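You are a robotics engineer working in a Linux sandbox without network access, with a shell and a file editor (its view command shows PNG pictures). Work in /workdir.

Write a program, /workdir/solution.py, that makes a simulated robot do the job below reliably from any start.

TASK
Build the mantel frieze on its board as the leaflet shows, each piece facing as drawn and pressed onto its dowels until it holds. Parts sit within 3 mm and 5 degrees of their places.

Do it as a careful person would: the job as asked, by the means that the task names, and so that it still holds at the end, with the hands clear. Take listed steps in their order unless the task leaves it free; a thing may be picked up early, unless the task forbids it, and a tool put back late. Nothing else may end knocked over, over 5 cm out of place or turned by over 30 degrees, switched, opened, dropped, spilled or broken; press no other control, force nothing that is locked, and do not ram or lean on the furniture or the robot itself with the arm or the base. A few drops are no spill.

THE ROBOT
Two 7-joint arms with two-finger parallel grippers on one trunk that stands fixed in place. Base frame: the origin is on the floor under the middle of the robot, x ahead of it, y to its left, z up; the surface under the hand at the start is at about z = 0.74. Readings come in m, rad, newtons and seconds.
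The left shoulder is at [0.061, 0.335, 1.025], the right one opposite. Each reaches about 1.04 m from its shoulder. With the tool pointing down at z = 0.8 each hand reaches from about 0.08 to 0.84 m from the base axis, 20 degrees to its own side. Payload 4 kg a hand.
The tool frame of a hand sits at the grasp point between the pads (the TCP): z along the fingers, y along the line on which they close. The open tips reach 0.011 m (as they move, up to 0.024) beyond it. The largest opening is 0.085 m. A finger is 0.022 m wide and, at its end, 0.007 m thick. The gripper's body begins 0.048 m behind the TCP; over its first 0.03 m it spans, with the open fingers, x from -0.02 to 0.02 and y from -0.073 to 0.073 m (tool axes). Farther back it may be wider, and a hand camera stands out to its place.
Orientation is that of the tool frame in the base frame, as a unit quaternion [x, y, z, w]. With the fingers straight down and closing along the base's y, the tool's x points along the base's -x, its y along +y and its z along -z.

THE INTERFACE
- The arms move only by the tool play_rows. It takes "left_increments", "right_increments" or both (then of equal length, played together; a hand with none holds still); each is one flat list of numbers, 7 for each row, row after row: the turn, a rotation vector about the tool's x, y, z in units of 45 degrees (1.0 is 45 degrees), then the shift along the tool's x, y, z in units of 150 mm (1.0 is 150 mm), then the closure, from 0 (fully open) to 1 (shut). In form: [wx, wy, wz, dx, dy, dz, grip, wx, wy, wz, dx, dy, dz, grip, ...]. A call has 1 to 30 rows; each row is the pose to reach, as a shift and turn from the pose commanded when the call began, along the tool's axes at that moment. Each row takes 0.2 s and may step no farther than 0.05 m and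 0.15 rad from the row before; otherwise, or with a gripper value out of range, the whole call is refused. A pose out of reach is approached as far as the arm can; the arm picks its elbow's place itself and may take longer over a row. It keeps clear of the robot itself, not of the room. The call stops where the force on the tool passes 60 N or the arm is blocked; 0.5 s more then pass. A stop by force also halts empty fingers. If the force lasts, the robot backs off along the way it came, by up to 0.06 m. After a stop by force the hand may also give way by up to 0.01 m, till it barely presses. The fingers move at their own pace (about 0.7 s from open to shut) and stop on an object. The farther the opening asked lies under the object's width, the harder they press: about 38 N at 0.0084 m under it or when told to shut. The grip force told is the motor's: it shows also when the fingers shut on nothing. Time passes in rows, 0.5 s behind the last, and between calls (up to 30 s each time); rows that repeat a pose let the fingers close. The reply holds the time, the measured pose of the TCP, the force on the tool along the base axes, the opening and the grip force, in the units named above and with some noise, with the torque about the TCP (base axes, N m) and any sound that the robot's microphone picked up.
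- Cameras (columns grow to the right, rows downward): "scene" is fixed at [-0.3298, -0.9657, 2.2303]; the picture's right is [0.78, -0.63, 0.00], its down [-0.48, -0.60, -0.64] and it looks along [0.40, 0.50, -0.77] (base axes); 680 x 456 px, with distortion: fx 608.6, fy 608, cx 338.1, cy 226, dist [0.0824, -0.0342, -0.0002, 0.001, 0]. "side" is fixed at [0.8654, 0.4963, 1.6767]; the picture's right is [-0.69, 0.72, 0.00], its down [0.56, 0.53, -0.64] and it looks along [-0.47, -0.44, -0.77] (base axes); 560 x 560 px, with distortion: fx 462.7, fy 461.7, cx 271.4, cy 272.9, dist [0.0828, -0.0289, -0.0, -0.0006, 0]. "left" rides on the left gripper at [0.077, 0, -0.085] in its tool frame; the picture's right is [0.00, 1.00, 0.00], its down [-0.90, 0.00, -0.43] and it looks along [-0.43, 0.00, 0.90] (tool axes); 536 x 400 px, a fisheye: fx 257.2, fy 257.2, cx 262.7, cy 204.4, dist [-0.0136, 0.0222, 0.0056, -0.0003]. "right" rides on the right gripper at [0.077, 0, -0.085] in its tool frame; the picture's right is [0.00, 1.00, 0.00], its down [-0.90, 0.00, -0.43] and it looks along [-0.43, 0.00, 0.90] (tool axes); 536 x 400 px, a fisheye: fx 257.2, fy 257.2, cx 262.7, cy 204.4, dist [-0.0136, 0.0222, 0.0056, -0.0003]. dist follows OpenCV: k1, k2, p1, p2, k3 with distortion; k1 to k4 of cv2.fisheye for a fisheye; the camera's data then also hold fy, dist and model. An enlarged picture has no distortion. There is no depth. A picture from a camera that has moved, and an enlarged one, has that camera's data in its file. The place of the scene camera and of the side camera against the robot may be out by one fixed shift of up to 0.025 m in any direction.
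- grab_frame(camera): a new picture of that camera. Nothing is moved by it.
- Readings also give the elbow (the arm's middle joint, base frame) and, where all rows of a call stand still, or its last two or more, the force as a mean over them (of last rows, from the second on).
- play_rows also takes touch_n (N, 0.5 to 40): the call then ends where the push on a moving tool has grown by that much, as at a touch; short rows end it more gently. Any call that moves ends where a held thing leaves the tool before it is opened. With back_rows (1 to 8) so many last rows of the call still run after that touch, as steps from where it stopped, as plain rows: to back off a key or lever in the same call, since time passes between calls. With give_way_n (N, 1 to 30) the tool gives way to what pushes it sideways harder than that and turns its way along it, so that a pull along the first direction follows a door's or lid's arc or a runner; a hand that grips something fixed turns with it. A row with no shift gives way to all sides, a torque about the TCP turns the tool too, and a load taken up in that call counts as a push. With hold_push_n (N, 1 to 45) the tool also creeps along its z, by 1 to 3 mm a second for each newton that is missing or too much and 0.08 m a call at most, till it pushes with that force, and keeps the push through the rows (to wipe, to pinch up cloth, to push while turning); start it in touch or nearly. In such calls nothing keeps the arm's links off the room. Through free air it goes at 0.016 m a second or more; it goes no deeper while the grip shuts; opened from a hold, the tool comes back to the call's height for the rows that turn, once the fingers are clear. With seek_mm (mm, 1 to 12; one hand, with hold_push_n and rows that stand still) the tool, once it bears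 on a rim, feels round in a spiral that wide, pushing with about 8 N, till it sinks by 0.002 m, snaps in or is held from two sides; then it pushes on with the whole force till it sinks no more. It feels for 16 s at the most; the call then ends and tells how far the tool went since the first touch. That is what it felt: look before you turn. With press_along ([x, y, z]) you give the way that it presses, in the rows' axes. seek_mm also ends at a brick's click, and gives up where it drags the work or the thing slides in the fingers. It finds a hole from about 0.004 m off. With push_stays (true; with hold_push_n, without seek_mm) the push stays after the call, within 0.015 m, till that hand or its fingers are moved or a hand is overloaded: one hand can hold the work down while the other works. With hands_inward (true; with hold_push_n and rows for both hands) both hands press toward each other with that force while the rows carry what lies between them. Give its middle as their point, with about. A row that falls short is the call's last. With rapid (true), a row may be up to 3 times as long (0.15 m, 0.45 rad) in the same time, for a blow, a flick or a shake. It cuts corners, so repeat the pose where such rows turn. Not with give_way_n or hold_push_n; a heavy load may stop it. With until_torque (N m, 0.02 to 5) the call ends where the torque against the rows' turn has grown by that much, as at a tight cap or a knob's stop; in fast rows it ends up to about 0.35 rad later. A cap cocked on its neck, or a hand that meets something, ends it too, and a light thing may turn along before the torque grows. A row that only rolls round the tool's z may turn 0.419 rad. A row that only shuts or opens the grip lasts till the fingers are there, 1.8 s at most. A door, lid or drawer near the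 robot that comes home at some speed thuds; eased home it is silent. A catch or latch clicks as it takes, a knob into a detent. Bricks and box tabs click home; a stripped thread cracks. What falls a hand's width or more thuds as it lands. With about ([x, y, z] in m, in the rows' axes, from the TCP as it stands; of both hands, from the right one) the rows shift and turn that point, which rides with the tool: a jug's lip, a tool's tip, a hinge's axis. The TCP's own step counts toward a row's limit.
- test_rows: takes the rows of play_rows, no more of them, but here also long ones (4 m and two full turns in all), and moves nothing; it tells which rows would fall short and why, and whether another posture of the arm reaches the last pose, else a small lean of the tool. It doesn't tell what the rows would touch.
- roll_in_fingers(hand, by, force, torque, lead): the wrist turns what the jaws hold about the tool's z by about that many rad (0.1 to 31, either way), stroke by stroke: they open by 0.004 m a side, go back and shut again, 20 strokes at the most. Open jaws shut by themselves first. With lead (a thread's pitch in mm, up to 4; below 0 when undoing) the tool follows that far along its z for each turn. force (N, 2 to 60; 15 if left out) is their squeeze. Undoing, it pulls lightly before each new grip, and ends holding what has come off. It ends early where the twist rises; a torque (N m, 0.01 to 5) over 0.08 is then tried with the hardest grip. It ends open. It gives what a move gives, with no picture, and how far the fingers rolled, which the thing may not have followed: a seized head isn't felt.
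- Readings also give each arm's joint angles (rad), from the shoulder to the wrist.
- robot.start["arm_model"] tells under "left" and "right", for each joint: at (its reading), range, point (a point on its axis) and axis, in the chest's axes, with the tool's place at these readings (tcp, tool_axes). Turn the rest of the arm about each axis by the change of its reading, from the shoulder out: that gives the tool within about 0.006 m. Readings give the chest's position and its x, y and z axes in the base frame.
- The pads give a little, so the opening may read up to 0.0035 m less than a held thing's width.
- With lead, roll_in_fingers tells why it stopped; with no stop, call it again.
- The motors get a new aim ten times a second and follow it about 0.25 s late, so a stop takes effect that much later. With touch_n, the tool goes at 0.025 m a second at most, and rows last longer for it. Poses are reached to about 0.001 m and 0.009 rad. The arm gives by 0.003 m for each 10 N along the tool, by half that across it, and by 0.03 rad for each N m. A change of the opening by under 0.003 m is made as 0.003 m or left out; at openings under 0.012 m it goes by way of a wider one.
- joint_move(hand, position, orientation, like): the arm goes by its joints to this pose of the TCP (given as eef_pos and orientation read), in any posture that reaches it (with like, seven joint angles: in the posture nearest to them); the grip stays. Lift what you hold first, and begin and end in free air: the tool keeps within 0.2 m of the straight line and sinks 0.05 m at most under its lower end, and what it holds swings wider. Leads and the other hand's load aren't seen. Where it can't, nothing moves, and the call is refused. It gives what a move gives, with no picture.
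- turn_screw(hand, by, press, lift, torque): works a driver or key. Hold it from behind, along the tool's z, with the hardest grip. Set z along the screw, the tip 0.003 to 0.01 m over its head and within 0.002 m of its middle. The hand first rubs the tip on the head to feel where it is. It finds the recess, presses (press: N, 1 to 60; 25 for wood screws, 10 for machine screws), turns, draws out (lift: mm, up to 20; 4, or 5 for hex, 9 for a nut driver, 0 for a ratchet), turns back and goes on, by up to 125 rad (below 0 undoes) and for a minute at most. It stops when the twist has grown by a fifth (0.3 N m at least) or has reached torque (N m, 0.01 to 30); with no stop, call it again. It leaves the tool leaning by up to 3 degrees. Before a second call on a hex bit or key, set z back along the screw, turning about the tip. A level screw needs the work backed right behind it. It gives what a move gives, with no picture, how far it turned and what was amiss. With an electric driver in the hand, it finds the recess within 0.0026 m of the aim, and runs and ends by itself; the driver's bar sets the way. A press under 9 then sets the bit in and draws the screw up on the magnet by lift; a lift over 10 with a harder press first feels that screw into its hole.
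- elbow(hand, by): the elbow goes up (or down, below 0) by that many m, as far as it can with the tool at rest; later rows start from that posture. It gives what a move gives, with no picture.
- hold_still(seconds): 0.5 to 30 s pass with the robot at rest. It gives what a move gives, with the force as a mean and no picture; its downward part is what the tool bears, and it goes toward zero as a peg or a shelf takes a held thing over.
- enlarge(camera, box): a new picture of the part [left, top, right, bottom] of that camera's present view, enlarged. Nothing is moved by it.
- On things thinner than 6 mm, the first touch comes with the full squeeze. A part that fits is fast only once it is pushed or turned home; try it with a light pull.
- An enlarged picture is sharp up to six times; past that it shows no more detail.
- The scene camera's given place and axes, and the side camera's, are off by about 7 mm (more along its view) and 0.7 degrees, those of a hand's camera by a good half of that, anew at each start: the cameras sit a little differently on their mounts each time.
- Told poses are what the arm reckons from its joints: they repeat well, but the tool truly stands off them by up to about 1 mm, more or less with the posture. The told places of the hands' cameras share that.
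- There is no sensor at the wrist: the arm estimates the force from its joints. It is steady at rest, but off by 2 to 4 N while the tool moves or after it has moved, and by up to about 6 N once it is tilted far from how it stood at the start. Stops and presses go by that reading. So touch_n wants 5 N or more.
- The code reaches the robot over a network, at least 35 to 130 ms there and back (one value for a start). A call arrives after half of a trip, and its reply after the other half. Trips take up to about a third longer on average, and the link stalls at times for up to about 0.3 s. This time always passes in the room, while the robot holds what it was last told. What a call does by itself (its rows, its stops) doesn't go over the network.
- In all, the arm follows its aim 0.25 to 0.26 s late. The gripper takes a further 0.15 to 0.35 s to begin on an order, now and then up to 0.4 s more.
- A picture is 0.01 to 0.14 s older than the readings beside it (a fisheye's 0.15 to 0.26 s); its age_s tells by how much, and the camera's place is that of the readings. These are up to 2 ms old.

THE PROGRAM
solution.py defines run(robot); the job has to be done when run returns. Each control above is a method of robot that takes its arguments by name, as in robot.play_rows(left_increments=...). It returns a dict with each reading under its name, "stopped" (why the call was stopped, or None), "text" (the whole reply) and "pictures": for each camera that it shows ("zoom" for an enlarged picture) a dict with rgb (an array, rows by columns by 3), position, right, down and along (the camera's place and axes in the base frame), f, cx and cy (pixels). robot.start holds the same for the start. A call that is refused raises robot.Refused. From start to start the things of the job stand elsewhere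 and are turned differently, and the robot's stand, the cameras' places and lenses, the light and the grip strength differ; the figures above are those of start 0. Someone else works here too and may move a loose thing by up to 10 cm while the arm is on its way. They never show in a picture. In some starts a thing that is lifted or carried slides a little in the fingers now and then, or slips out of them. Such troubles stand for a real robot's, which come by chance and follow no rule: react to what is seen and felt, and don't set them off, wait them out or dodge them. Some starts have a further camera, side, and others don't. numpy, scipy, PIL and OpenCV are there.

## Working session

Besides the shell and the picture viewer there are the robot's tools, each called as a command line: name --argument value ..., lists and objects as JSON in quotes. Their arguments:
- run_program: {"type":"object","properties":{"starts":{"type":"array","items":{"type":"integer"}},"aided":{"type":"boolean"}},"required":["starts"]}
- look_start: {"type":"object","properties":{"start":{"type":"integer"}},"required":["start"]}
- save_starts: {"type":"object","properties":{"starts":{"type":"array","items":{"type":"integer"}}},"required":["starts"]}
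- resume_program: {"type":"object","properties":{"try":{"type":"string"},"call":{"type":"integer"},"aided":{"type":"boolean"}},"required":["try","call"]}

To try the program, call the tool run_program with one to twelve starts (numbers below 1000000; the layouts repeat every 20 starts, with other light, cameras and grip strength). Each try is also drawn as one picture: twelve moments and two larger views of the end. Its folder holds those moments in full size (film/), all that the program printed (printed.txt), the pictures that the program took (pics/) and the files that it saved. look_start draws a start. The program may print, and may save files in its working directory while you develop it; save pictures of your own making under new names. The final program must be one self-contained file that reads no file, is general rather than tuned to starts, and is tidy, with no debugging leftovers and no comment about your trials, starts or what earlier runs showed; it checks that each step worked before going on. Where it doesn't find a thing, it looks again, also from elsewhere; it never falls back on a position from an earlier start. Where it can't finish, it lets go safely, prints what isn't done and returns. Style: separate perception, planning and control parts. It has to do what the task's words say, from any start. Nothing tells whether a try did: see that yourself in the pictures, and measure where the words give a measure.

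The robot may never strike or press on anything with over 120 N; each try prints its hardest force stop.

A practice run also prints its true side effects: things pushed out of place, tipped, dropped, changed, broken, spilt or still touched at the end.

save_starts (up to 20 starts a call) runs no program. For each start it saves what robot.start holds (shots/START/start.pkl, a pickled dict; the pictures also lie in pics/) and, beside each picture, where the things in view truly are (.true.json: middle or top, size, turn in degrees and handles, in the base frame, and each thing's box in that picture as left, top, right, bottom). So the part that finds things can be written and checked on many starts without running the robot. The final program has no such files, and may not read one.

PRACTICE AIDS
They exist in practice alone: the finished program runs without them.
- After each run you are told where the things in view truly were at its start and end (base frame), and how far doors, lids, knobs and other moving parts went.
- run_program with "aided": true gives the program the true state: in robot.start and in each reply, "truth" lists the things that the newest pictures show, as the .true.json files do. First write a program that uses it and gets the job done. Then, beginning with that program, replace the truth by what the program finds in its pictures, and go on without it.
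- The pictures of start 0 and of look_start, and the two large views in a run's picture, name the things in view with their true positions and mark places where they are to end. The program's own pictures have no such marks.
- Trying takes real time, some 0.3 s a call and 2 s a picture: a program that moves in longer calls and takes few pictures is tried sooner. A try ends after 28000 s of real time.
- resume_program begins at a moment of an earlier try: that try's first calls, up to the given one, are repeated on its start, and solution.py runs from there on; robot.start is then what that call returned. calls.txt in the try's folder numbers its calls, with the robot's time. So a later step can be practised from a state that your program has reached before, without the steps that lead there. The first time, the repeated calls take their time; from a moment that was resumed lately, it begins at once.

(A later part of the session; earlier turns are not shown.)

```bash
cd /workdir; cat src/60_control* src/70_job*
```

```text
# ======================================================================================
# Control, part 1: the arms, through the robot's calls
# ======================================================================================

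class Arm:
    """One arm: its readings, the pose it was last told to take, its camera and its load."""

    def __init__(self, name, start):
        self.name = name
        self.side = 1 if name == "left" else -1
        self.read(start)
        self.aim = self.pose
        self.opening = MAX_OPENING
        self.load, self.hold = None, None       # the piece in the fingers; the tool's pose in its frame
        self.lens = start["pictures"][name]
        self.told_mount = inverse(self.pose) @ told_camera_pose(self.lens)
        self.mount = self.told_mount
        self.table_warmth = 0.0
        self.board = None                       # the board's pose as this arm reckons it
        self.reach = Reach(start["arm_model"][name], start)
        self.home = hand_pose((0.32, 0.58 * self.side, 1.02), np.pi)

    def read(self, reply):
        rotation = Rotation.from_quat(reply[self.name + "_orientation"]).as_matrix()
        self.pose = pose(rotation, reply[self.name + "_eef_pos"])
        self.force = np.array(reply.get(self.name + "_mean force", reply[self.name + "_force"]))
        self.width = reply[self.name + "_gripper_width"]
        self.joints = np.array(reply[self.name + "_joint angles"])

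    def rows(self, poses):
        back, closure = inverse(self.aim), float(np.clip(1 - self.opening / MAX_OPENING, 0, 1))
        twists = [to_twist(back @ p) for p in poses]
        return [float(v) for t in twists for v in (*t[3:] / (np.pi / 4), *t[:3] / 0.15, closure)]

    def lens_box(self, points):
        """The part of the fisheye picture that holds these points."""
        x, y, z = apply(inverse(self.pose @ self.mount), points).T
        radius = np.hypot(x, y) + 1e-9
        angle = np.arctan2(radius, z)
        bent = angle * np.polyval([*self.lens["dist"][::-1], 1], angle ** 2) * self.lens["f"] / radius
        pixels = np.c_[x * bent + self.lens["cx"], y * bent + self.lens["cy"]]
        size = np.array(self.lens["rgb"].shape[1::-1])
        low = np.clip(pixels.min(0), 0, size - 40)
        return [int(v) for v in (*low, *np.clip(pixels.max(0), low + 39, size - 1))]

    def blockers(self, tool, margin, count=None):
        return [(tool, Convex(box_corners(*box)), margin) for box in hand_boxes(self.width)[:count]]


class Body:
    """Both arms.  A path is a list of tool poses in the base frame, one for each row."""

    def __init__(self, robot):
        self.robot = robot
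        self.arms = [Arm(name, robot.start) for name in ("left", "right")]
        self.stopped = None
        self.sounds = ""

    def other(self, arm):
        return self.arms[1 - self.arms.index(arm)]

    def play(self, arm, path, pressing=False, **options):
        """Play the path; False if the robot stopped it early."""
        for first in range(0, len(path), 20):
            part = path[first:first + 20]
            reply = self.robot.play_rows(**{arm.name + "_increments": arm.rows(part)}, **options)
            for each in self.arms:
                each.read(reply)
            self.stopped = reply["stopped"]
            self.sounds += str(reply.get("heard", ""))
            if self.stopped:
                arm.aim = arm.pose
                return False
            miss = to_twist(inverse(part[-1]) @ arm.pose)
            if pressing:
                arm.aim = part[-1]
            else:       # the readings scatter round the true aim, so they are averaged in
                arm.aim = part[-1] @ from_twist((0.4 if np.linalg.norm(miss[:3]) < 1.5 * MM else 0.8) * miss)
        return True

    def glide(self, arm, goal, step=0.02, rest=2, **options):
        return self.play(arm, straight(arm.aim, goal, step) + [goal] * rest, **options)

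    def set_fingers(self, arm, opening):
        arm.opening = min(opening, MAX_OPENING)
        self.play(arm, [arm.aim], pressing=True)

    def look(self, arm, points, margin=1.0 * MM):
        """An enlarged picture round these points; the view also tells where the tool was."""
        picture = self.robot.enlarge(camera=arm.name, box=arm.lens_box(points))["pictures"]["zoom"]
        tool, other = told_camera_pose(picture) @ inverse(arm.told_mount), self.other(arm)
        tool[:3, 3] = arm.pose[:3, 3]       # the picture has the finer attitude, the arm the truer position
        view = View(picture, tool @ arm.mount, arm.blockers(tool, margin, 7) + other.blockers(other.pose, margin))
        view.tool = tool
        view.warmth -= arm.table_warmth
        return view

    def look_ahead(self, arm, field, margin=1.0 * MM):
        """A picture of a field that is given in the camera's own frame."""
        return self.look(arm, apply(arm.pose @ arm.mount, field), margin)


# ======================================================================================
# Control, part 2: moving about, and looking
# ======================================================================================

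class Setback(Exception):
    """A step did not work out; the job goes on from a fresh look."""


class GiveUp(Exception):
    """The job cannot be finished."""


class Scout:
    """Moves the hands through free air, and uses their cameras to learn the scene."""

    SURVEY = ((0.39, 0.47, -10), (0.70, 0.47, -18), (0.70, 0.13, -18), (0.39, 0.13, -10))     # x, y, pitch
    SURVEY_HEIGHT = 1.16
    WIDE = box_corners((-0.75, -1.0, 1), (0.75, 0.55, 1))        # in the camera's frame
    CALIBRATION = ((170, 0, 0.11), (80, -15, 0.13), (0, 0, 0.13), (0, -25, 0.03), (0, 22, 0.05))    # yaw, pitch, y

    def __init__(self, body, scene, planner):
        self.body, self.scene, self.planner = body, scene, planner

    def go(self, arm, goal):
        arrived = self.body.play(arm, self.planner.route(arm, goal) + [goal] * 2)
        miss = to_twist(inverse(goal) @ arm.pose)
        if not arrived or np.linalg.norm(miss[:3]) > 5 * MM or np.linalg.norm(miss[3:]) > 3 * DEG:
            self.planner.failures.append((arm, goal))
            raise Setback(f"the {arm.name} hand did not get to its pose")

    def park(self, arm):
        if np.linalg.norm(arm.aim[:3, 3] - arm.home[:3, 3]) > 0.02:
            self.go(arm, arm.home)

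    def make_room_for(self, arm):
        self.park(self.body.other(arm))

    def take_viewpoint(self, arms, target, distance, sight=-EZ, attitude=None):
        """Bring the camera of the arm that suits best to look at the target; returns that arm."""
        choices = [(*self.planner.viewpoint(arm, target, distance, sight, attitude), arm) for arm in arms]
        cost, tool, arm = min(choices, key=lambda choice: choice[0])
        if tool is None:
            raise Setback("no pose to look from")
        if len(arms) > 1:
            self.make_room_for(arm)
        self.go(arm, tool)
        return arm

    def survey(self, nudge):
        """Wide pictures of the whole table, as {arm: views}."""
        views = {arm: [] for arm in self.body.arms}
        for arm in self.body.arms:
            self.make_room_for(arm)
            for x, y, pitch in self.SURVEY:
                tool = hand_pose((0, 0, 0), np.pi, pitch * DEG)
                tool[:3, 3] = np.add((x, y * arm.side, self.SURVEY_HEIGHT), nudge) - (tool @ arm.mount)[:3, 3]
                self.go(arm, arm.reach.pulled_in(tool))
                views[arm].append(self.body.look_ahead(arm, self.WIDE, 4 * MM))
            change = table_warmth(views[arm])
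            arm.table_warmth += change
            for view in views[arm]:
                view.warmth -= change
        return views

    def calibrate(self, arm):
        """Find how the camera truly sits on the hand, from pictures of the board's dowels."""
        self.make_room_for(arm)
        views, fits = [], []
        for yaw, pitch, y in self.CALIBRATION:
            board = self.scene.board
            target = board[:3, 3] + EY * y * arm.side
            attitude = hand_pose((0, 0, 0), yaw * DEG * arm.side, pitch * DEG)
            self.take_viewpoint([arm], target, 0.21, attitude[:3, :3] @ CLEAR_SIGHT, attitude)
            view = self.body.look(arm, target + box_corners((-0.1, -0.1, 0), (0.1, 0.1, 0)))
            ways = [board] if fits else [board, board @ turn(EZ, np.pi)]
            fit = max((fit_board(view, way, [0.006, 0.006, 0.005, 0.01, 0.01, 0.02], (24, 12, 5, 3)) for way in ways),
                      key=lambda fit: fit.matches[0].weights.sum())
            if len(fit.matches[0].points) >= 12:
                views.append(view)
                fits.append(fit)
                self.scene.board = fit.pose
        if len(fits) < 4:
            raise Setback("the board's dowels did not show")
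        mount, board, scatter = solve_mount(views, fits, arm.mount, self.scene.board)
        if scatter > 2:
            raise Setback("the pictures of the board did not agree")
        arm.mount, arm.board = mount, board

    def take_bearings(self, nudge):
        scene, survey = self.scene, self.survey(nudge)
        views = [view for arm_views in survey.values() for view in arm_views]
        overview = Overview(views, scene.table_height)
        scene.board = overview.board()
        if scene.board is None:
            raise Setback("the board was not found")
        scene.stand = overview.stand(scene.board)
        for arm in self.body.arms[::-1]:
            self.calibrate(arm)
            for view in survey[arm]:
                view.camera = view.tool @ arm.mount
        middle = np.mean([arm.board[:3, 3] for arm in self.body.arms], 0)
        scene.board = shift(*middle) @ turn(EZ, heading(arm.board))
        scene.table_height = middle[2] - BOARD_THICKNESS * MM
        overview = Overview(views, scene.table_height)
        scene.table_outline, scene.stand = overview.table_outline(), overview.stand(scene.board)
        refresh(scene, views, scene.table_outline.min(0), scene.table_outline.max(0))

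    def survey_again(self, nudge):
        views = [view for arm_views in self.survey(nudge).values() for view in arm_views]
        outline = self.scene.table_outline
        refresh(self.scene, views, outline.min(0), outline.max(0), self.scene.loose)

    def look_around(self, point, radius=0.17, doubted=()):
        """Bring the table round this point up to date, from two sides; returns the new pieces."""
        point, views = np.r_[point[:2], self.scene.table_height], []
        for aside in (0.3, -0.3):
            arm = self.take_viewpoint(self.body.arms, point, 0.33, (0, aside, -1))
            views.append(self.body.look(arm, point + box_corners((-radius, -radius, 0), (radius, radius, 0))))
        return refresh(self.scene, views, point[:2] - radius, point[:2] + radius, doubted)

    def inspect(self, piece):
        """Identify a piece anew from close by; returns what is found in its stead."""
        kind, middle = piece.kind, piece.middle
        corners = apply(piece.pose, box_corners(kind.low - 0.025, kind.high + 0.025))
        arm = self.take_viewpoint(self.body.arms, middle, 0.3 if kind.is_long else 0.2)
        views = [self.body.look(arm, corners)]
        found = refresh(self.scene, views, corners.min(0)[:2] - 0.03, corners.max(0)[:2] + 0.03, [piece])
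        found = [new for new in found if np.linalg.norm(new.middle - middle) < 0.02]
        for new in found:
            if new.kind.is_long:
                outward = new.pose[:3, 1] * np.sign(new.pose[:3, 1] @ (arm.reach.shoulder - middle))
                end = new.middle + new.kind.high[1] * outward
                self.take_viewpoint([arm], end, 0.19, -EZ - 1.1 * outward)
                end_view = self.body.look(arm, end + box_corners((-0.035,) * 3, (0.035,) * 3))
                read_profile(new, end_view, views, self.scene.table_height)
            new.inspected = True
        return found

    def find(self, kind, near):
        """A loose piece of this kind, just seen from close by."""
        surveys = 0
        for _ in range(20):
            loose = self.scene.loose
            candidates = ([piece for piece in loose if piece.kind is kind]
                          or [piece for piece in loose if piece.kind.is_long == kind.is_long and not piece.inspected])
            if not candidates:
                if surveys == 2:
                    break
                surveys += 1
                self.survey_again((0.03 * surveys, 0, -0.02))
                continue
            piece = min(candidates, key=lambda piece: np.linalg.norm(piece.middle - near))
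            found = self.inspect(piece)
            for new in found:
                if new.kind is kind:
                    return new
            if not found:
                self.look_around(piece.middle, 0.33 if kind.is_long else 0.17)
        return None


# ======================================================================================
# Control, part 3: handling one piece
# ======================================================================================

class Handler:
    """Picks a piece up, sets it down or onto its dowels, and presses it home."""

    CLOSE = box_corners((-0.7, -0.65, 1), (0.7, 0.65, 1))        # in the camera's frame
    HOVER = 35 * MM
    OVER_DOWELS = (DOWEL_HEIGHT + 2.5) * MM
    SEATED = 3.5 * MM           # a piece that has dropped onto its dowels stands lower than this
    HOME = 0.7 * MM             # and one that is pressed home, lower than this
    PRESS_FORCE = 42.0

    def __init__(self, body, scene, planner, scout):
        self.body, self.scene, self.planner, self.scout = body, scene, planner, scout

    def check_load(self, arm, move):
        if arm.width < move.width - 4.5 * MM:
            raise Setback(f"the {arm.load.kind.name} slipped out of the fingers")

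    def pick(self, piece, move):
        body, arm, kind = self.body, move.arm, piece.kind
        grip = inverse(piece.pose) @ move.start @ move.hold
        self.scout.make_room_for(arm)
        arm.opening = min(move.width + FINGER_SLACK, MAX_OPENING)
        self.scout.go(arm, shift(z=self.HOVER) @ piece.pose @ grip)
        view = body.look_ahead(arm, self.CLOSE)
        if not track(self.scene, view, piece):
            raise Setback(f"the {kind.name} is not where it was")
        tool = piece.pose @ grip
        body.glide(arm, shift(z=self.HOVER) @ tool, rest=0)
        body.glide(arm, tool, step=0.005, touch_n=9)
        if np.linalg.norm(arm.pose[:3, 3] - tool[:3, 3]) > 3 * MM:
            self.planner.failures.append((arm, tool))
            raise Setback(f"the fingers met something on their way to the {kind.name}")
        body.set_fingers(arm, 0.0)
        if not -3.5 * MM < arm.width - move.width < 2 * MM:
            self.planner.failures.append((arm, tool))
            raise Setback(f"the fingers did not close on the {kind.name} as they should")
        arm.load, arm.hold = piece, move.hold
        body.glide(arm, shift(z=self.HOVER) @ arm.aim, step=0.012, rest=0)
        self.check_load(arm, move)

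    def ease_off(self, arm):
        """Take back the part of a downward move that only loaded the arm."""
        overtravel = arm.pose[2, 3] - arm.aim[2, 3]
        if overtravel > 1.5 * MM:
            self.body.glide(arm, shift(z=overtravel - 0.5 * MM) @ arm.aim, rest=0)

    def release(self, arm):
        """Open the fingers a little, and draw them up off the piece."""
        arm.load = None
        self.body.set_fingers(arm, arm.width + FINGER_SLACK)
        self.body.glide(arm, shift(z=self.HOVER) @ arm.aim, step=0.012, rest=0)

    def sight_load(self, move, at_board, observer=None, search=False):
        """Measure the load's pose, and the board's beside it; returns the pose of the tool."""
        scene, arm, piece = self.scene, move.arm, move.arm.load
        self.check_load(arm, move)
        piece.pose = arm.pose @ inverse(arm.hold)
        views = [self.body.look_ahead(arm, self.CLOSE)]
        tool = views[0].tool
        if at_board:
            scene.set_board(board_in_view(scene, views[0], arm.board, piece.middle))
        if observer:
            end = apply(piece.pose, piece.kind.middle) + piece.pose[:3, 1] * 0.19 * np.sign(piece.pose[1, 1] * observer.side)
            view = self.body.look(observer, end + box_corners((-0.06, -0.06, -0.05), (0.06, 0.06, 0.03)))
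            view.camera = scene.board @ inverse(board_in_view(scene, view, observer.board, end)) @ view.camera
            views.append(view)
        fit = locate_held(scene, views, piece, tool, search)
        if fit.support < FOUND and not search:
            fit = locate_held(scene, views, piece, tool, True)
        if fit.support < FOUND:
            raise Setback(f"the {piece.kind.name} does not lie in the fingers as it should")
        piece.pose, arm.hold = fit.pose, inverse(fit.pose) @ tool

    def carry(self, move, goal):
        self.scout.go(move.arm, goal @ move.arm.hold)
        self.check_load(move.arm, move)

    def shift_load(self, move, goal, **options):
        """A short move that takes the load from its measured pose to the goal."""
        arm = move.arm
        before = arm.aim
        self.body.glide(arm, goal @ inverse(arm.load.pose) @ before, step=0.008, **options)
        arm.load.pose = arm.pose @ inverse(arm.hold)
        self.check_load(arm, move)

    def set_down(self, move, goal):
        arm, piece = move.arm, move.arm.load
        self.carry(move, shift(z=self.HOVER) @ goal)
        self.sight_load(move, False, search=True)
        self.shift_load(move, shift(z=self.HOVER) @ goal, rest=0)
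        self.shift_load(move, shift(z=-1 * MM) @ goal, touch_n=8)
        if piece.middle[2] - apply(goal, piece.kind.middle)[2] > 5 * MM:
            raise Setback(f"something is in the way under the {piece.kind.name}")
        piece.pose = shift(*(piece.middle - apply(goal, piece.kind.middle))[:2]) @ goal
        self.release(arm)

    def put_back(self, move):
        """Return the load to where it came from, feeling for the table."""
        arm = move.arm
        self.carry(move, shift(z=self.HOVER) @ move.start)
        self.body.glide(arm, shift(z=-self.HOVER - 2 * MM) @ arm.aim, step=0.005, touch_n=7)
        arm.load.pose = move.start
        self.release(arm)

    def hole_offsets(self, piece, place):
        """How far the piece's holes stand from where they would be at that place, in its axes."""
        holes = np.c_[piece.kind.holes * MM, np.zeros(len(piece.kind.holes))]
        return apply(inverse(place) @ piece.pose, holes) - holes

    def insert(self, move):
        """Bring the load over its dowels by eye, and slide it onto them."""
        scene, arm, piece = self.scene, move.arm, move.arm.load
        kind, place = piece.kind, inverse(scene.board) @ move.goal
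        aside = shift(x=2.5 * MM * kind.away)
        self.body.sounds = ""

        def over(height, offset=np.eye(4)):
            return scene.board @ shift(z=height) @ offset @ place

        beside = [other.kind.high[2] for other in scene.placed if abs(other.slot[0, 3] - place[0, 3]) < 0.045]
        clear = max(beside, default=DOWEL_HEIGHT * MM) + 0.014
        self.carry(move, over(clear, aside))
        observer = self.body.other(arm) if kind.is_long else None
        if observer:
            end = apply(over(0.02), (0, 0.2 * observer.side * np.sign(move.goal[1, 1]), 0))
            self.scout.take_viewpoint([observer], end, 0.19, (0.3 * -kind.away, -0.6 * observer.side, -1))
        self.sight_load(move, True, observer, search=True)
        self.shift_load(move, over(clear, aside), rest=0)
        for _ in range(4):
            self.shift_load(move, over(self.OVER_DOWELS, aside), touch_n=10)
            self.sight_load(move, True, observer)
            for _ in range(3):
                self.shift_load(move, over(self.OVER_DOWELS))
                if not kind.is_long:
                    break
                self.sight_load(move, True, observer)
                if np.abs(self.hole_offsets(piece, over(0))[:, :2]).max() < 0.6 * MM:
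                    break
            self.shift_load(move, over(-3 * MM), touch_n=16, pressing=True)
            self.sight_load(move, True, observer)
            offsets = np.abs(self.hole_offsets(piece, over(0))).max(0)
            self.ease_off(arm)
            if offsets[2] < self.SEATED and offsets[:2].max() < 2 * MM:
                break
        else:
            raise Setback(f"the {kind.name} does not go onto its dowels")
        piece.slot, piece.pose = move.slot, scene.board @ move.slot
        self.release(arm)

    def push(self, arm, tool):
        """Bear down at this pose with growing force; True if the piece snaps home."""
        body = self.body
        body.glide(arm, shift(z=4 * MM) @ tool)
        tare = arm.force
        lean_on = np.array([0, 0, -3.0 * MM])
        while body.glide(arm, shift(*lean_on) @ tool, step=0.004, pressing=True) and "snap" not in body.sounds:
            force = arm.force - tare
            if force[2] > self.PRESS_FORCE or lean_on[2] < -0.04:
                break
            lean_on += np.r_[force[:2] * 0.15 * MM, -np.clip((self.PRESS_FORCE + 3 - force[2]) * 0.4, 2, 5) * MM]
        body.glide(arm, shift(z=0.012) @ tool, step=0.01, rest=1)
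        return "snap" in body.sounds

    def press(self, piece, favoured):
        if "snap" in self.body.sounds:
            piece.holds = True
            return
        for along in (0.0,):
            arm, tool = self.planner.press_pose(piece, along, favoured)
            self.scout.make_room_for(arm)
            if arm.opening > 0:
                self.body.glide(arm, self.planner.clear_above(arm), rest=0)
                self.body.set_fingers(arm, 0.0)
            self.scout.go(arm, shift(z=0.008) @ tool)
            if self.push(arm, tool):
                piece.holds = True
                return
        raise Setback(f"the {piece.kind.name} does not snap home")


# ======================================================================================
# The job
# ======================================================================================

class Job:
    def __init__(self, robot):
        self.body, self.scene = Body(robot), Scene()
        self.planner = Planner(self.scene, self.body.arms)
        self.scout = Scout(self.body, self.scene, self.planner)
        self.handler = Handler(self.body, self.scene, self.planner, self.scout)
        self.focus = np.array([0.5, 0.0, 0.75])     # where the work last was
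        self.move = None

    def fit_one(self, kind):
        piece = self.scout.find(kind, self.focus)
        if piece is None:
            raise GiveUp(f"no {kind.name} is to be found")
        self.focus = piece.middle
        self.move = move = self.planner.next_move(piece)
        if move is None:
            raise GiveUp(f"there is no way to bring the {kind.name} to its place")
        self.handler.pick(piece, move)
        if move.slot is None:
            self.handler.set_down(move, move.goal)
            self.focus = piece.middle
        else:
            self.handler.insert(move)
            self.handler.press(piece, move.arm)

    def recover(self):
        """After a setback: empty the hands, and look at what may have changed."""
        for arm in self.body.arms:
            if arm.load:
                piece = arm.load
                self.body.set_fingers(arm, 0.0)
                if arm.width > 6 * MM:
                    self.scout.make_room_for(arm)
                    self.handler.put_back(self.move)
                else:
                    self.focus, arm.load = apply(arm.pose @ inverse(arm.hold), piece.kind.middle), None
                    self.scene.pieces.remove(piece)
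            elif arm.opening == 0 and arm.width > 3 * MM:
                self.handler.release(arm)
        self.scout.look_around(self.focus)

    def build(self):
        if self.scene.table_outline is None:
            self.scout.take_bearings((0, 0, 0))
        setbacks, troubled = 0, False
        for kind in LEAFLET_ORDER:
            while self.scene.free_slots(kind):
                try:
                    if troubled:
                        self.recover()
                    troubled = False
                    self.fit_one(kind)
                except Setback as setback:
                    setbacks, troubled = setbacks + 1, True
                    if setbacks > 6:
                        raise GiveUp(str(setback))
        for arm in self.body.arms:
            self.scout.park(arm)


def run(robot):
    Job(robot).build()
```

```bash
cd /workdir; cat hooks.py mk.sh build.sh rv.py dev.py sub.py pr.sh; cat t4.py; ls runs
```

```text
# ---------------- development only ----------------
import pickle,time,os,traceback
np.set_printoptions(precision=4,suppress=True,linewidth=170)
def tw(T): return ' '.join(f'{v:.1f}' for v in to_twist(T)*[1e3,1e3,1e3,57.3,57.3,57.3])
class Counter:
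    def __init__(s,robot): s.r=robot; s.n=0; s.start=robot.start; s.Refused=robot.Refused; s.last=robot.start; s.truth=None
    def __getattr__(s,k):
        def f(**a):
            r=getattr(s.r,k)(**a); s.n+=1
            if 'time' in r and 'left_eef_pos' in r: s.last=r
            if r.get('stopped') or r.get('heard'): log('   !',str(r.get('stopped')).replace('the force on the tool changed by as much as was asked; the commanded pose now lies on the row\'s line, as far along as the tool got','touch'),r.get('heard'))
            return r
        return f
T0=time.time(); ROBOT=None; VIEWS=[]
def log(*a): print(f'[{ROBOT.n} {ROBOT.last["time"]:.0f}s {time.time()-T0:.0f}]',*a,flush=True)
def hook(owner,name,after=None,before=None):
    old=owner[name] if isinstance(owner,dict) else getattr(owner,name)
    def new(*a,**k):
        if before: before(*a,**k)
        r=old(*a,**k)
        if after: after(r,*a,**k)
        return r
    owner.__setitem__(name,new) if isinstance(owner,dict) else setattr(owner,name,new)
G=globals()
def ki(k): return LEAFLET_ORDER.index(k)
def rest_i(p): return [i for i,r in enumerate(p.kind.rests) if r is p.kind.nearest_rest(p.pose)][0]
def pname(p): return f'{p.kind.name[:4]}{rest_i(p)}({p.middle[0]:.3f},{p.middle[1]:.3f},{heading(p.pose@inverse(p.kind.nearest_rest(p.pose)))/DEG:.0f}) {p.score:.2f}'
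def state(job):
    sc=job.scene
    return dict(scene=(sc.table_height,sc.table_outline,sc.board,sc.stand),focus=job.focus,
        pieces=[(ki(p.kind),p.pose,p.score,None if p.slot is None else [i for i,s in enumerate(p.kind.slots) if s is p.slot][0],p.holds,p.inspected) for p in sc.pieces],
        arms=[{k:v for k,v in a.__dict__.items() if k not in('reach','load','lens')} for a in job.body.arms])
def restore(job,st):
    sc=job.scene; sc.table_height,sc.table_outline,sc.board,sc.stand=st['scene']; job.focus=st['focus']
    for k,T,score,slot,holds,insp in st['pieces']:
        p=Piece(LEAFLET_ORDER[k],T,score); p.slot=None if slot is None else p.kind.slots[slot]; p.holds,p.inspected=holds,insp; sc.pieces.append(p)
    for a,d in zip(job.body.arms,st['arms']): a.__dict__.update(d)
def on_look(v,body,arm,*a,**k):
    v.call=ROBOT.n; VIEWS.append(dict(call=ROBOT.n,arm=arm.name,state=state(JOB),view=v,load=[JOB.scene.pieces.index(x.load) if x.load else None for x in body.arms]))
hook(Body,'look',on_look)
hook(G,'solve_mount',lambda r,views,fits,m,b: log('mount',tw(inverse(m)@r[0]),'board',tw(r[1]),f'rms {r[2]:.2f}',[len(f.matches[0].points)//2 for f in fits]))
hook(G,'refresh',lambda r,sc,*a,**k: log('refresh',[sum(p.kind is k for p in sc.loose) for k in LEAFLET_ORDER],', '.join(map(pname,r))))
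LAST={}
hook(G,'read_profile',lambda r,p,*a: log('profile',pname(p)))
hook(G,'fit_on_table',lambda r,*a,**k: LAST.update(fit=r))
hook(G,'track',lambda r,sc,v,p: log('track',r,f'{LAST["fit"].support:.2f}',tw(inverse(LAST['p'])@LAST['fit'].pose)),lambda sc,v,p: LAST.update(p=p.pose))
hook(G,'board_in_view',lambda r,sc,v,guess,focus,*a,**k: LAST.update(b=LAST.get('b','')+' B '+tw(shift(*-focus)@r@inverse(guess)@shift(*focus))))
def on_held(r,sc,views,p,tool,search):
    d=inverse(sc.board)@r.pose; s=min(p.kind.slots,key=lambda s:abs(s[1,3]-d[1,3])); d=min((inverse(s)@d@y for y in p.kind.symmetries),key=lambda d:abs(heading(d)))
    log(f'  held {r.support:.2f} slide',tw(inverse(tool)@r.pose@inverse(p.pose)@tool),'| at',tw(d),'|',LAST.pop('b',''))
hook(G,'locate_held',on_held)
hook(Planner,'next_move',lambda m,pl,p: m and log(f'MOVE {p.kind.name} {m.arm.name} w{m.width*1e3:.0f} tilt {tilt_of(m.start@m.hold)/DEG:.0f}/{tilt_of(m.goal@m.hold)/DEG:.0f}', 'to',m.goal[:3,3].round(3),'slot' if m.slot is not None else 'stage'))
def on_glide(r,body,arm,goal,*a,**k):
    if k.get('pressing'): LAST['push']=LAST.get('push','')+f' {arm.pose[2,3]*1e3:.1f}:{arm.force[0]:.0f},{arm.force[1]:.0f},{arm.force[2]:.0f}'
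hook(Body,'glide',on_glide)
hook(Handler,'push',lambda r,h,arm,tool: log('  push',r,arm.name,f'tilt {tilt_of(tool)/DEG:.0f} z0 {tool[2,3]*1e3:.1f}',LAST.pop('push','')))
hook(Handler,'release',before=lambda h,arm: log('  release',LAST.pop('push','')))
hook(Handler,'pick',lambda r,h,p,m: log(f'  picked w{m.arm.width*1e3:.1f}',m.arm.force))
def checkpoint(job,kind):
    pickle.dump(state(job),open(f'state{ROBOT.n}.pkl','wb')); log('== checkpoint',kind.name)
hook(Job,'fit_one',before=checkpoint)
SETBACKS=[]
hook(Setback,'__init__',lambda r,s,*a: (log('SETBACK',*a),SETBACKS.append((ROBOT.n,*a))))
hook(GiveUp,'__init__',lambda r,s,*a: (log('GIVEUP',*a),SETBACKS.append((ROBOT.n,'GIVEUP',*a))))
RESUME=None
def run(robot):
    global ROBOT,JOB
    ROBOT=Counter(robot)
    if RESUME:
        first=pickle.load(open(f'/workdir/runs/{RESUME[0]}/start.pkl','rb')); ROBOT.start=first; ROBOT.n=RESUME[1]
    pickle.dump(dict(ROBOT.start),open('start.pkl','wb'))
    JOB=Job(ROBOT)
    if RESUME: restore(JOB,pickle.load(open(f'/workdir/runs/{RESUME[0]}/state{RESUME[1]}.pkl','rb')))
    try: JOB.build()
    except GiveUp: pass
    except Exception as e: print(traceback.format_exc()[-2500:]); SETBACKS.append(('CRASH',repr(e)))
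    for d in VIEWS:
        v=d.pop('view'); d.update(camera=v.camera,tool=v.tool,f=v.f,cx=v.centre[0],cy=v.centre[1],jpg=cv2.imencode('.png',v.rgb)[1])
    pickle.dump(VIEWS,open('views.pkl','wb'))
    print(' '*2800)
    log('END',sum(p.holds for p in JOB.scene.pieces),'hold;',SETBACKS)
#!/bin/bash
# mk.sh [run call]: development build
cd /workdir
if [ -n "$1" ]; then echo "RESUME=('$1',$2)" > /tmp/resume.py; else echo > /tmp/resume.py; fi
./build.sh hooks.py /tmp/resume.py
#!/bin/bash
# build.sh [extra files]: concatenates the sources
cd /workdir; cat src/*.py "$@" > solution.py; python3 -m py_compile solution.py
from dev import *
def load_run(run):
    V=pickle.load(open(f'runs/{run}/views.pkl','rb')); return {d['call']:d for d in V}
def scene_from(st):
    sc=Scene(); sc.table_height,sc.table_outline,sc.board,sc.stand=st['scene']
    for k,T,score,slot,holds,insp in st['pieces']:
        p=Piece(LEAFLET_ORDER[k],T,score); p.slot=None if slot is None else p.kind.slots[slot]; p.holds=holds; sc.pieces.append(p)
    return sc
def view_from(d):
    arms={a['name']:a for a in d['state']['arms']}; a=arms[d['arm']]; o=arms['left' if d['arm']=='right' else 'right']
    bl=[(d['tool'],Convex(box_corners(*b)),1*MM) for b in hand_boxes(a['width'])[:7]]+[(o['pose'],Convex(box_corners(*b)),1*MM) for b in hand_boxes(o['width'])]
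    v=View(dict(rgb=cv2.imdecode(d['jpg'],1),f=d['f'],cx=d['cx'],cy=d['cy']),d['camera'],bl); v.tool=d['tool']; v.warmth-=a['table_warmth']; v.arm=a
    return v
def tw(T): return ' '.join(f'{v:.1f}' for v in to_twist(T)*[1e3,1e3,1e3,57.3,57.3,57.3])
if __name__=='__main__':
    R=load_run(sys.argv[1]); ims=[]
    for c in eval(sys.argv[2]):
        d=R[c]; v=view_from(d); sc=scene_from(d['state'])
        ims.append(draw(v,[(p.kind.shape,p.pose) for p in sc.pieces] if len(sys.argv)>3 else [],text=str(c)))
    mont(ims,'v/a.png',min(3,len(ims)),1 if len(ims)<7 else 0.8)
import glob,pickle,sys,time
def load(upto='99'):
    return ''.join(open(f).read() for f in sorted(glob.glob('/workdir/src/*.py')) if f.split('/')[-1][:2]<=upto)
exec(compile(load(),'built','exec'))
np.set_printoptions(precision=4,suppress=True,linewidth=170)
from mont import mont
def draw(view,items,scale=1,text=''):
    im=cv2.resize(view.rgb[...,::-1],None,fx=scale,fy=scale,interpolation=cv2.INTER_CUBIC)
    for k,(shape,place) in enumerate(items):
        p,_=shape.visible_edges(apply(inverse(place),view.eye)); p=apply(place,p); p=p[view.shows(p)]
        for q in (view.project(p)+0.5)*scale-0.5:
            cv2.circle(im,(int(q[0]*16),int(q[1]*16)),10,[(0,255,0),(255,0,255),(0,255,255)][k%3],-1,cv2.LINE_AA,4)
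    cv2.putText(im,text,(5,18),0,0.55,(0,0,255),2)
    return im
def sub(f,*pairs):
    s=open(f).read()
    for a,b in zip(pairs[::2],pairs[1::2]):
        assert a in s,(f,a)
        s=s.replace(a,b)
    open(f,'w').write(s)
def between(f,a,b):
    s=open(f).read(); i=s.index(a); return s[i:s.index(b,i)] if b else s[i:]
#!/bin/bash
# print the newest run's output
d=$(ls -d /workdir/runs/*/ | tail -1); cat $d/printed.txt
from t3 import *
import os
def get(s):
    f=f'data/scene{s}.pkl'
    if not os.path.exists(f):
        V=views_of(s); sc,o=scene_of(V); recal(V,sc); sc.stand=Overview(V,.74).stand(sc.board)
        P=WoodMap(V,sc,sc.table_outline.min(0),sc.table_outline.max(0)).pieces()
        pickle.dump((sc.table_outline,sc.board,sc.stand,[(LEAFLET_ORDER.index(p.kind),p.pose) for p in P]),open(f,'wb'))
        print([sum(p.kind is k for p in P) for k in LEAFLET_ORDER],sorted((round(float(p.shade),2),p.kind.name[:4]) for p in P)[:8])
    sc=Scene(); sc.table_outline,sc.board,sc.stand,P=pickle.load(open(f,'rb'))
    for k,T in P:
        k=LEAFLET_ORDER[k]; r=k.nearest_rest(T); m=apply(T,k.middle)
        sc.pieces.append(Piece(k,shift(m[0],m[1],.74)@turn(EZ,heading(T@inverse(r)))@r))
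    return sc
if __name__=='__main__':
  t=time.time(); pl=None
  for s in eval(sys.argv[1]):
    sc=get(s); st=pickle.load(open(f'shots/{s}/start.pkl','rb')); arms=[Arm(n,st) for n in('left','right')]
    if pl is None: t=time.time(); pl=Planner(sc,arms); print(time.time()-t,[len(g.poses) for g in pl.grips.values()])
    pl.scene,pl.arms=sc,arms; out=[]; t=time.time()
    for k in LEAFLET_ORDER:
        o=k.name[:4]+':'
        for p in [p for p in sc.loose if p.kind is k]:
            if not sc.free_slots(k): break
            for n in range(5):
                m=pl.next_move(p)
                if m is None: o+=' NONE'; p.slot=sc.free_slots(k)[0]; break
                o+=f" {m.arm.name[0]}{m.width*1e3:.0f}/{tilt_of(m.start@m.hold)/DEG:.0f}/{tilt_of(m.goal@m.hold)/DEG:.0f}"
                p.pose=m.goal
                if m.slot is not None: p.slot=m.slot; break
            p.pose=sc.board@p.slot; m and setattr(m.arm,'aim',m.goal@m.hold); pp=pl.press_pose(p,0,m and m.arm)
            o+=(f" P{pp[0].name[0]}{tilt_of(pp[1])/DEG:.0f}" if pp else ' NOPRESS')+','
        out.append(o)
    print(s,round(time.time()-t),sc.board[:2,3],' '.join(out))
002_start1
003_start1
004_start1
005_start1
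006_start1
007_start1
008_start1
009_start1
010_start1
011_start0
012_start0
013_start0
014_start1
014_start10
014_start2
014_start3
014_start4
014_start5
014_start6
014_start7
014_start8
014_start9
015_start0
016_start0
017_start0
017_start1
018_start0
018_start2
018_start3
018_start4
018_start5
018_start6
```

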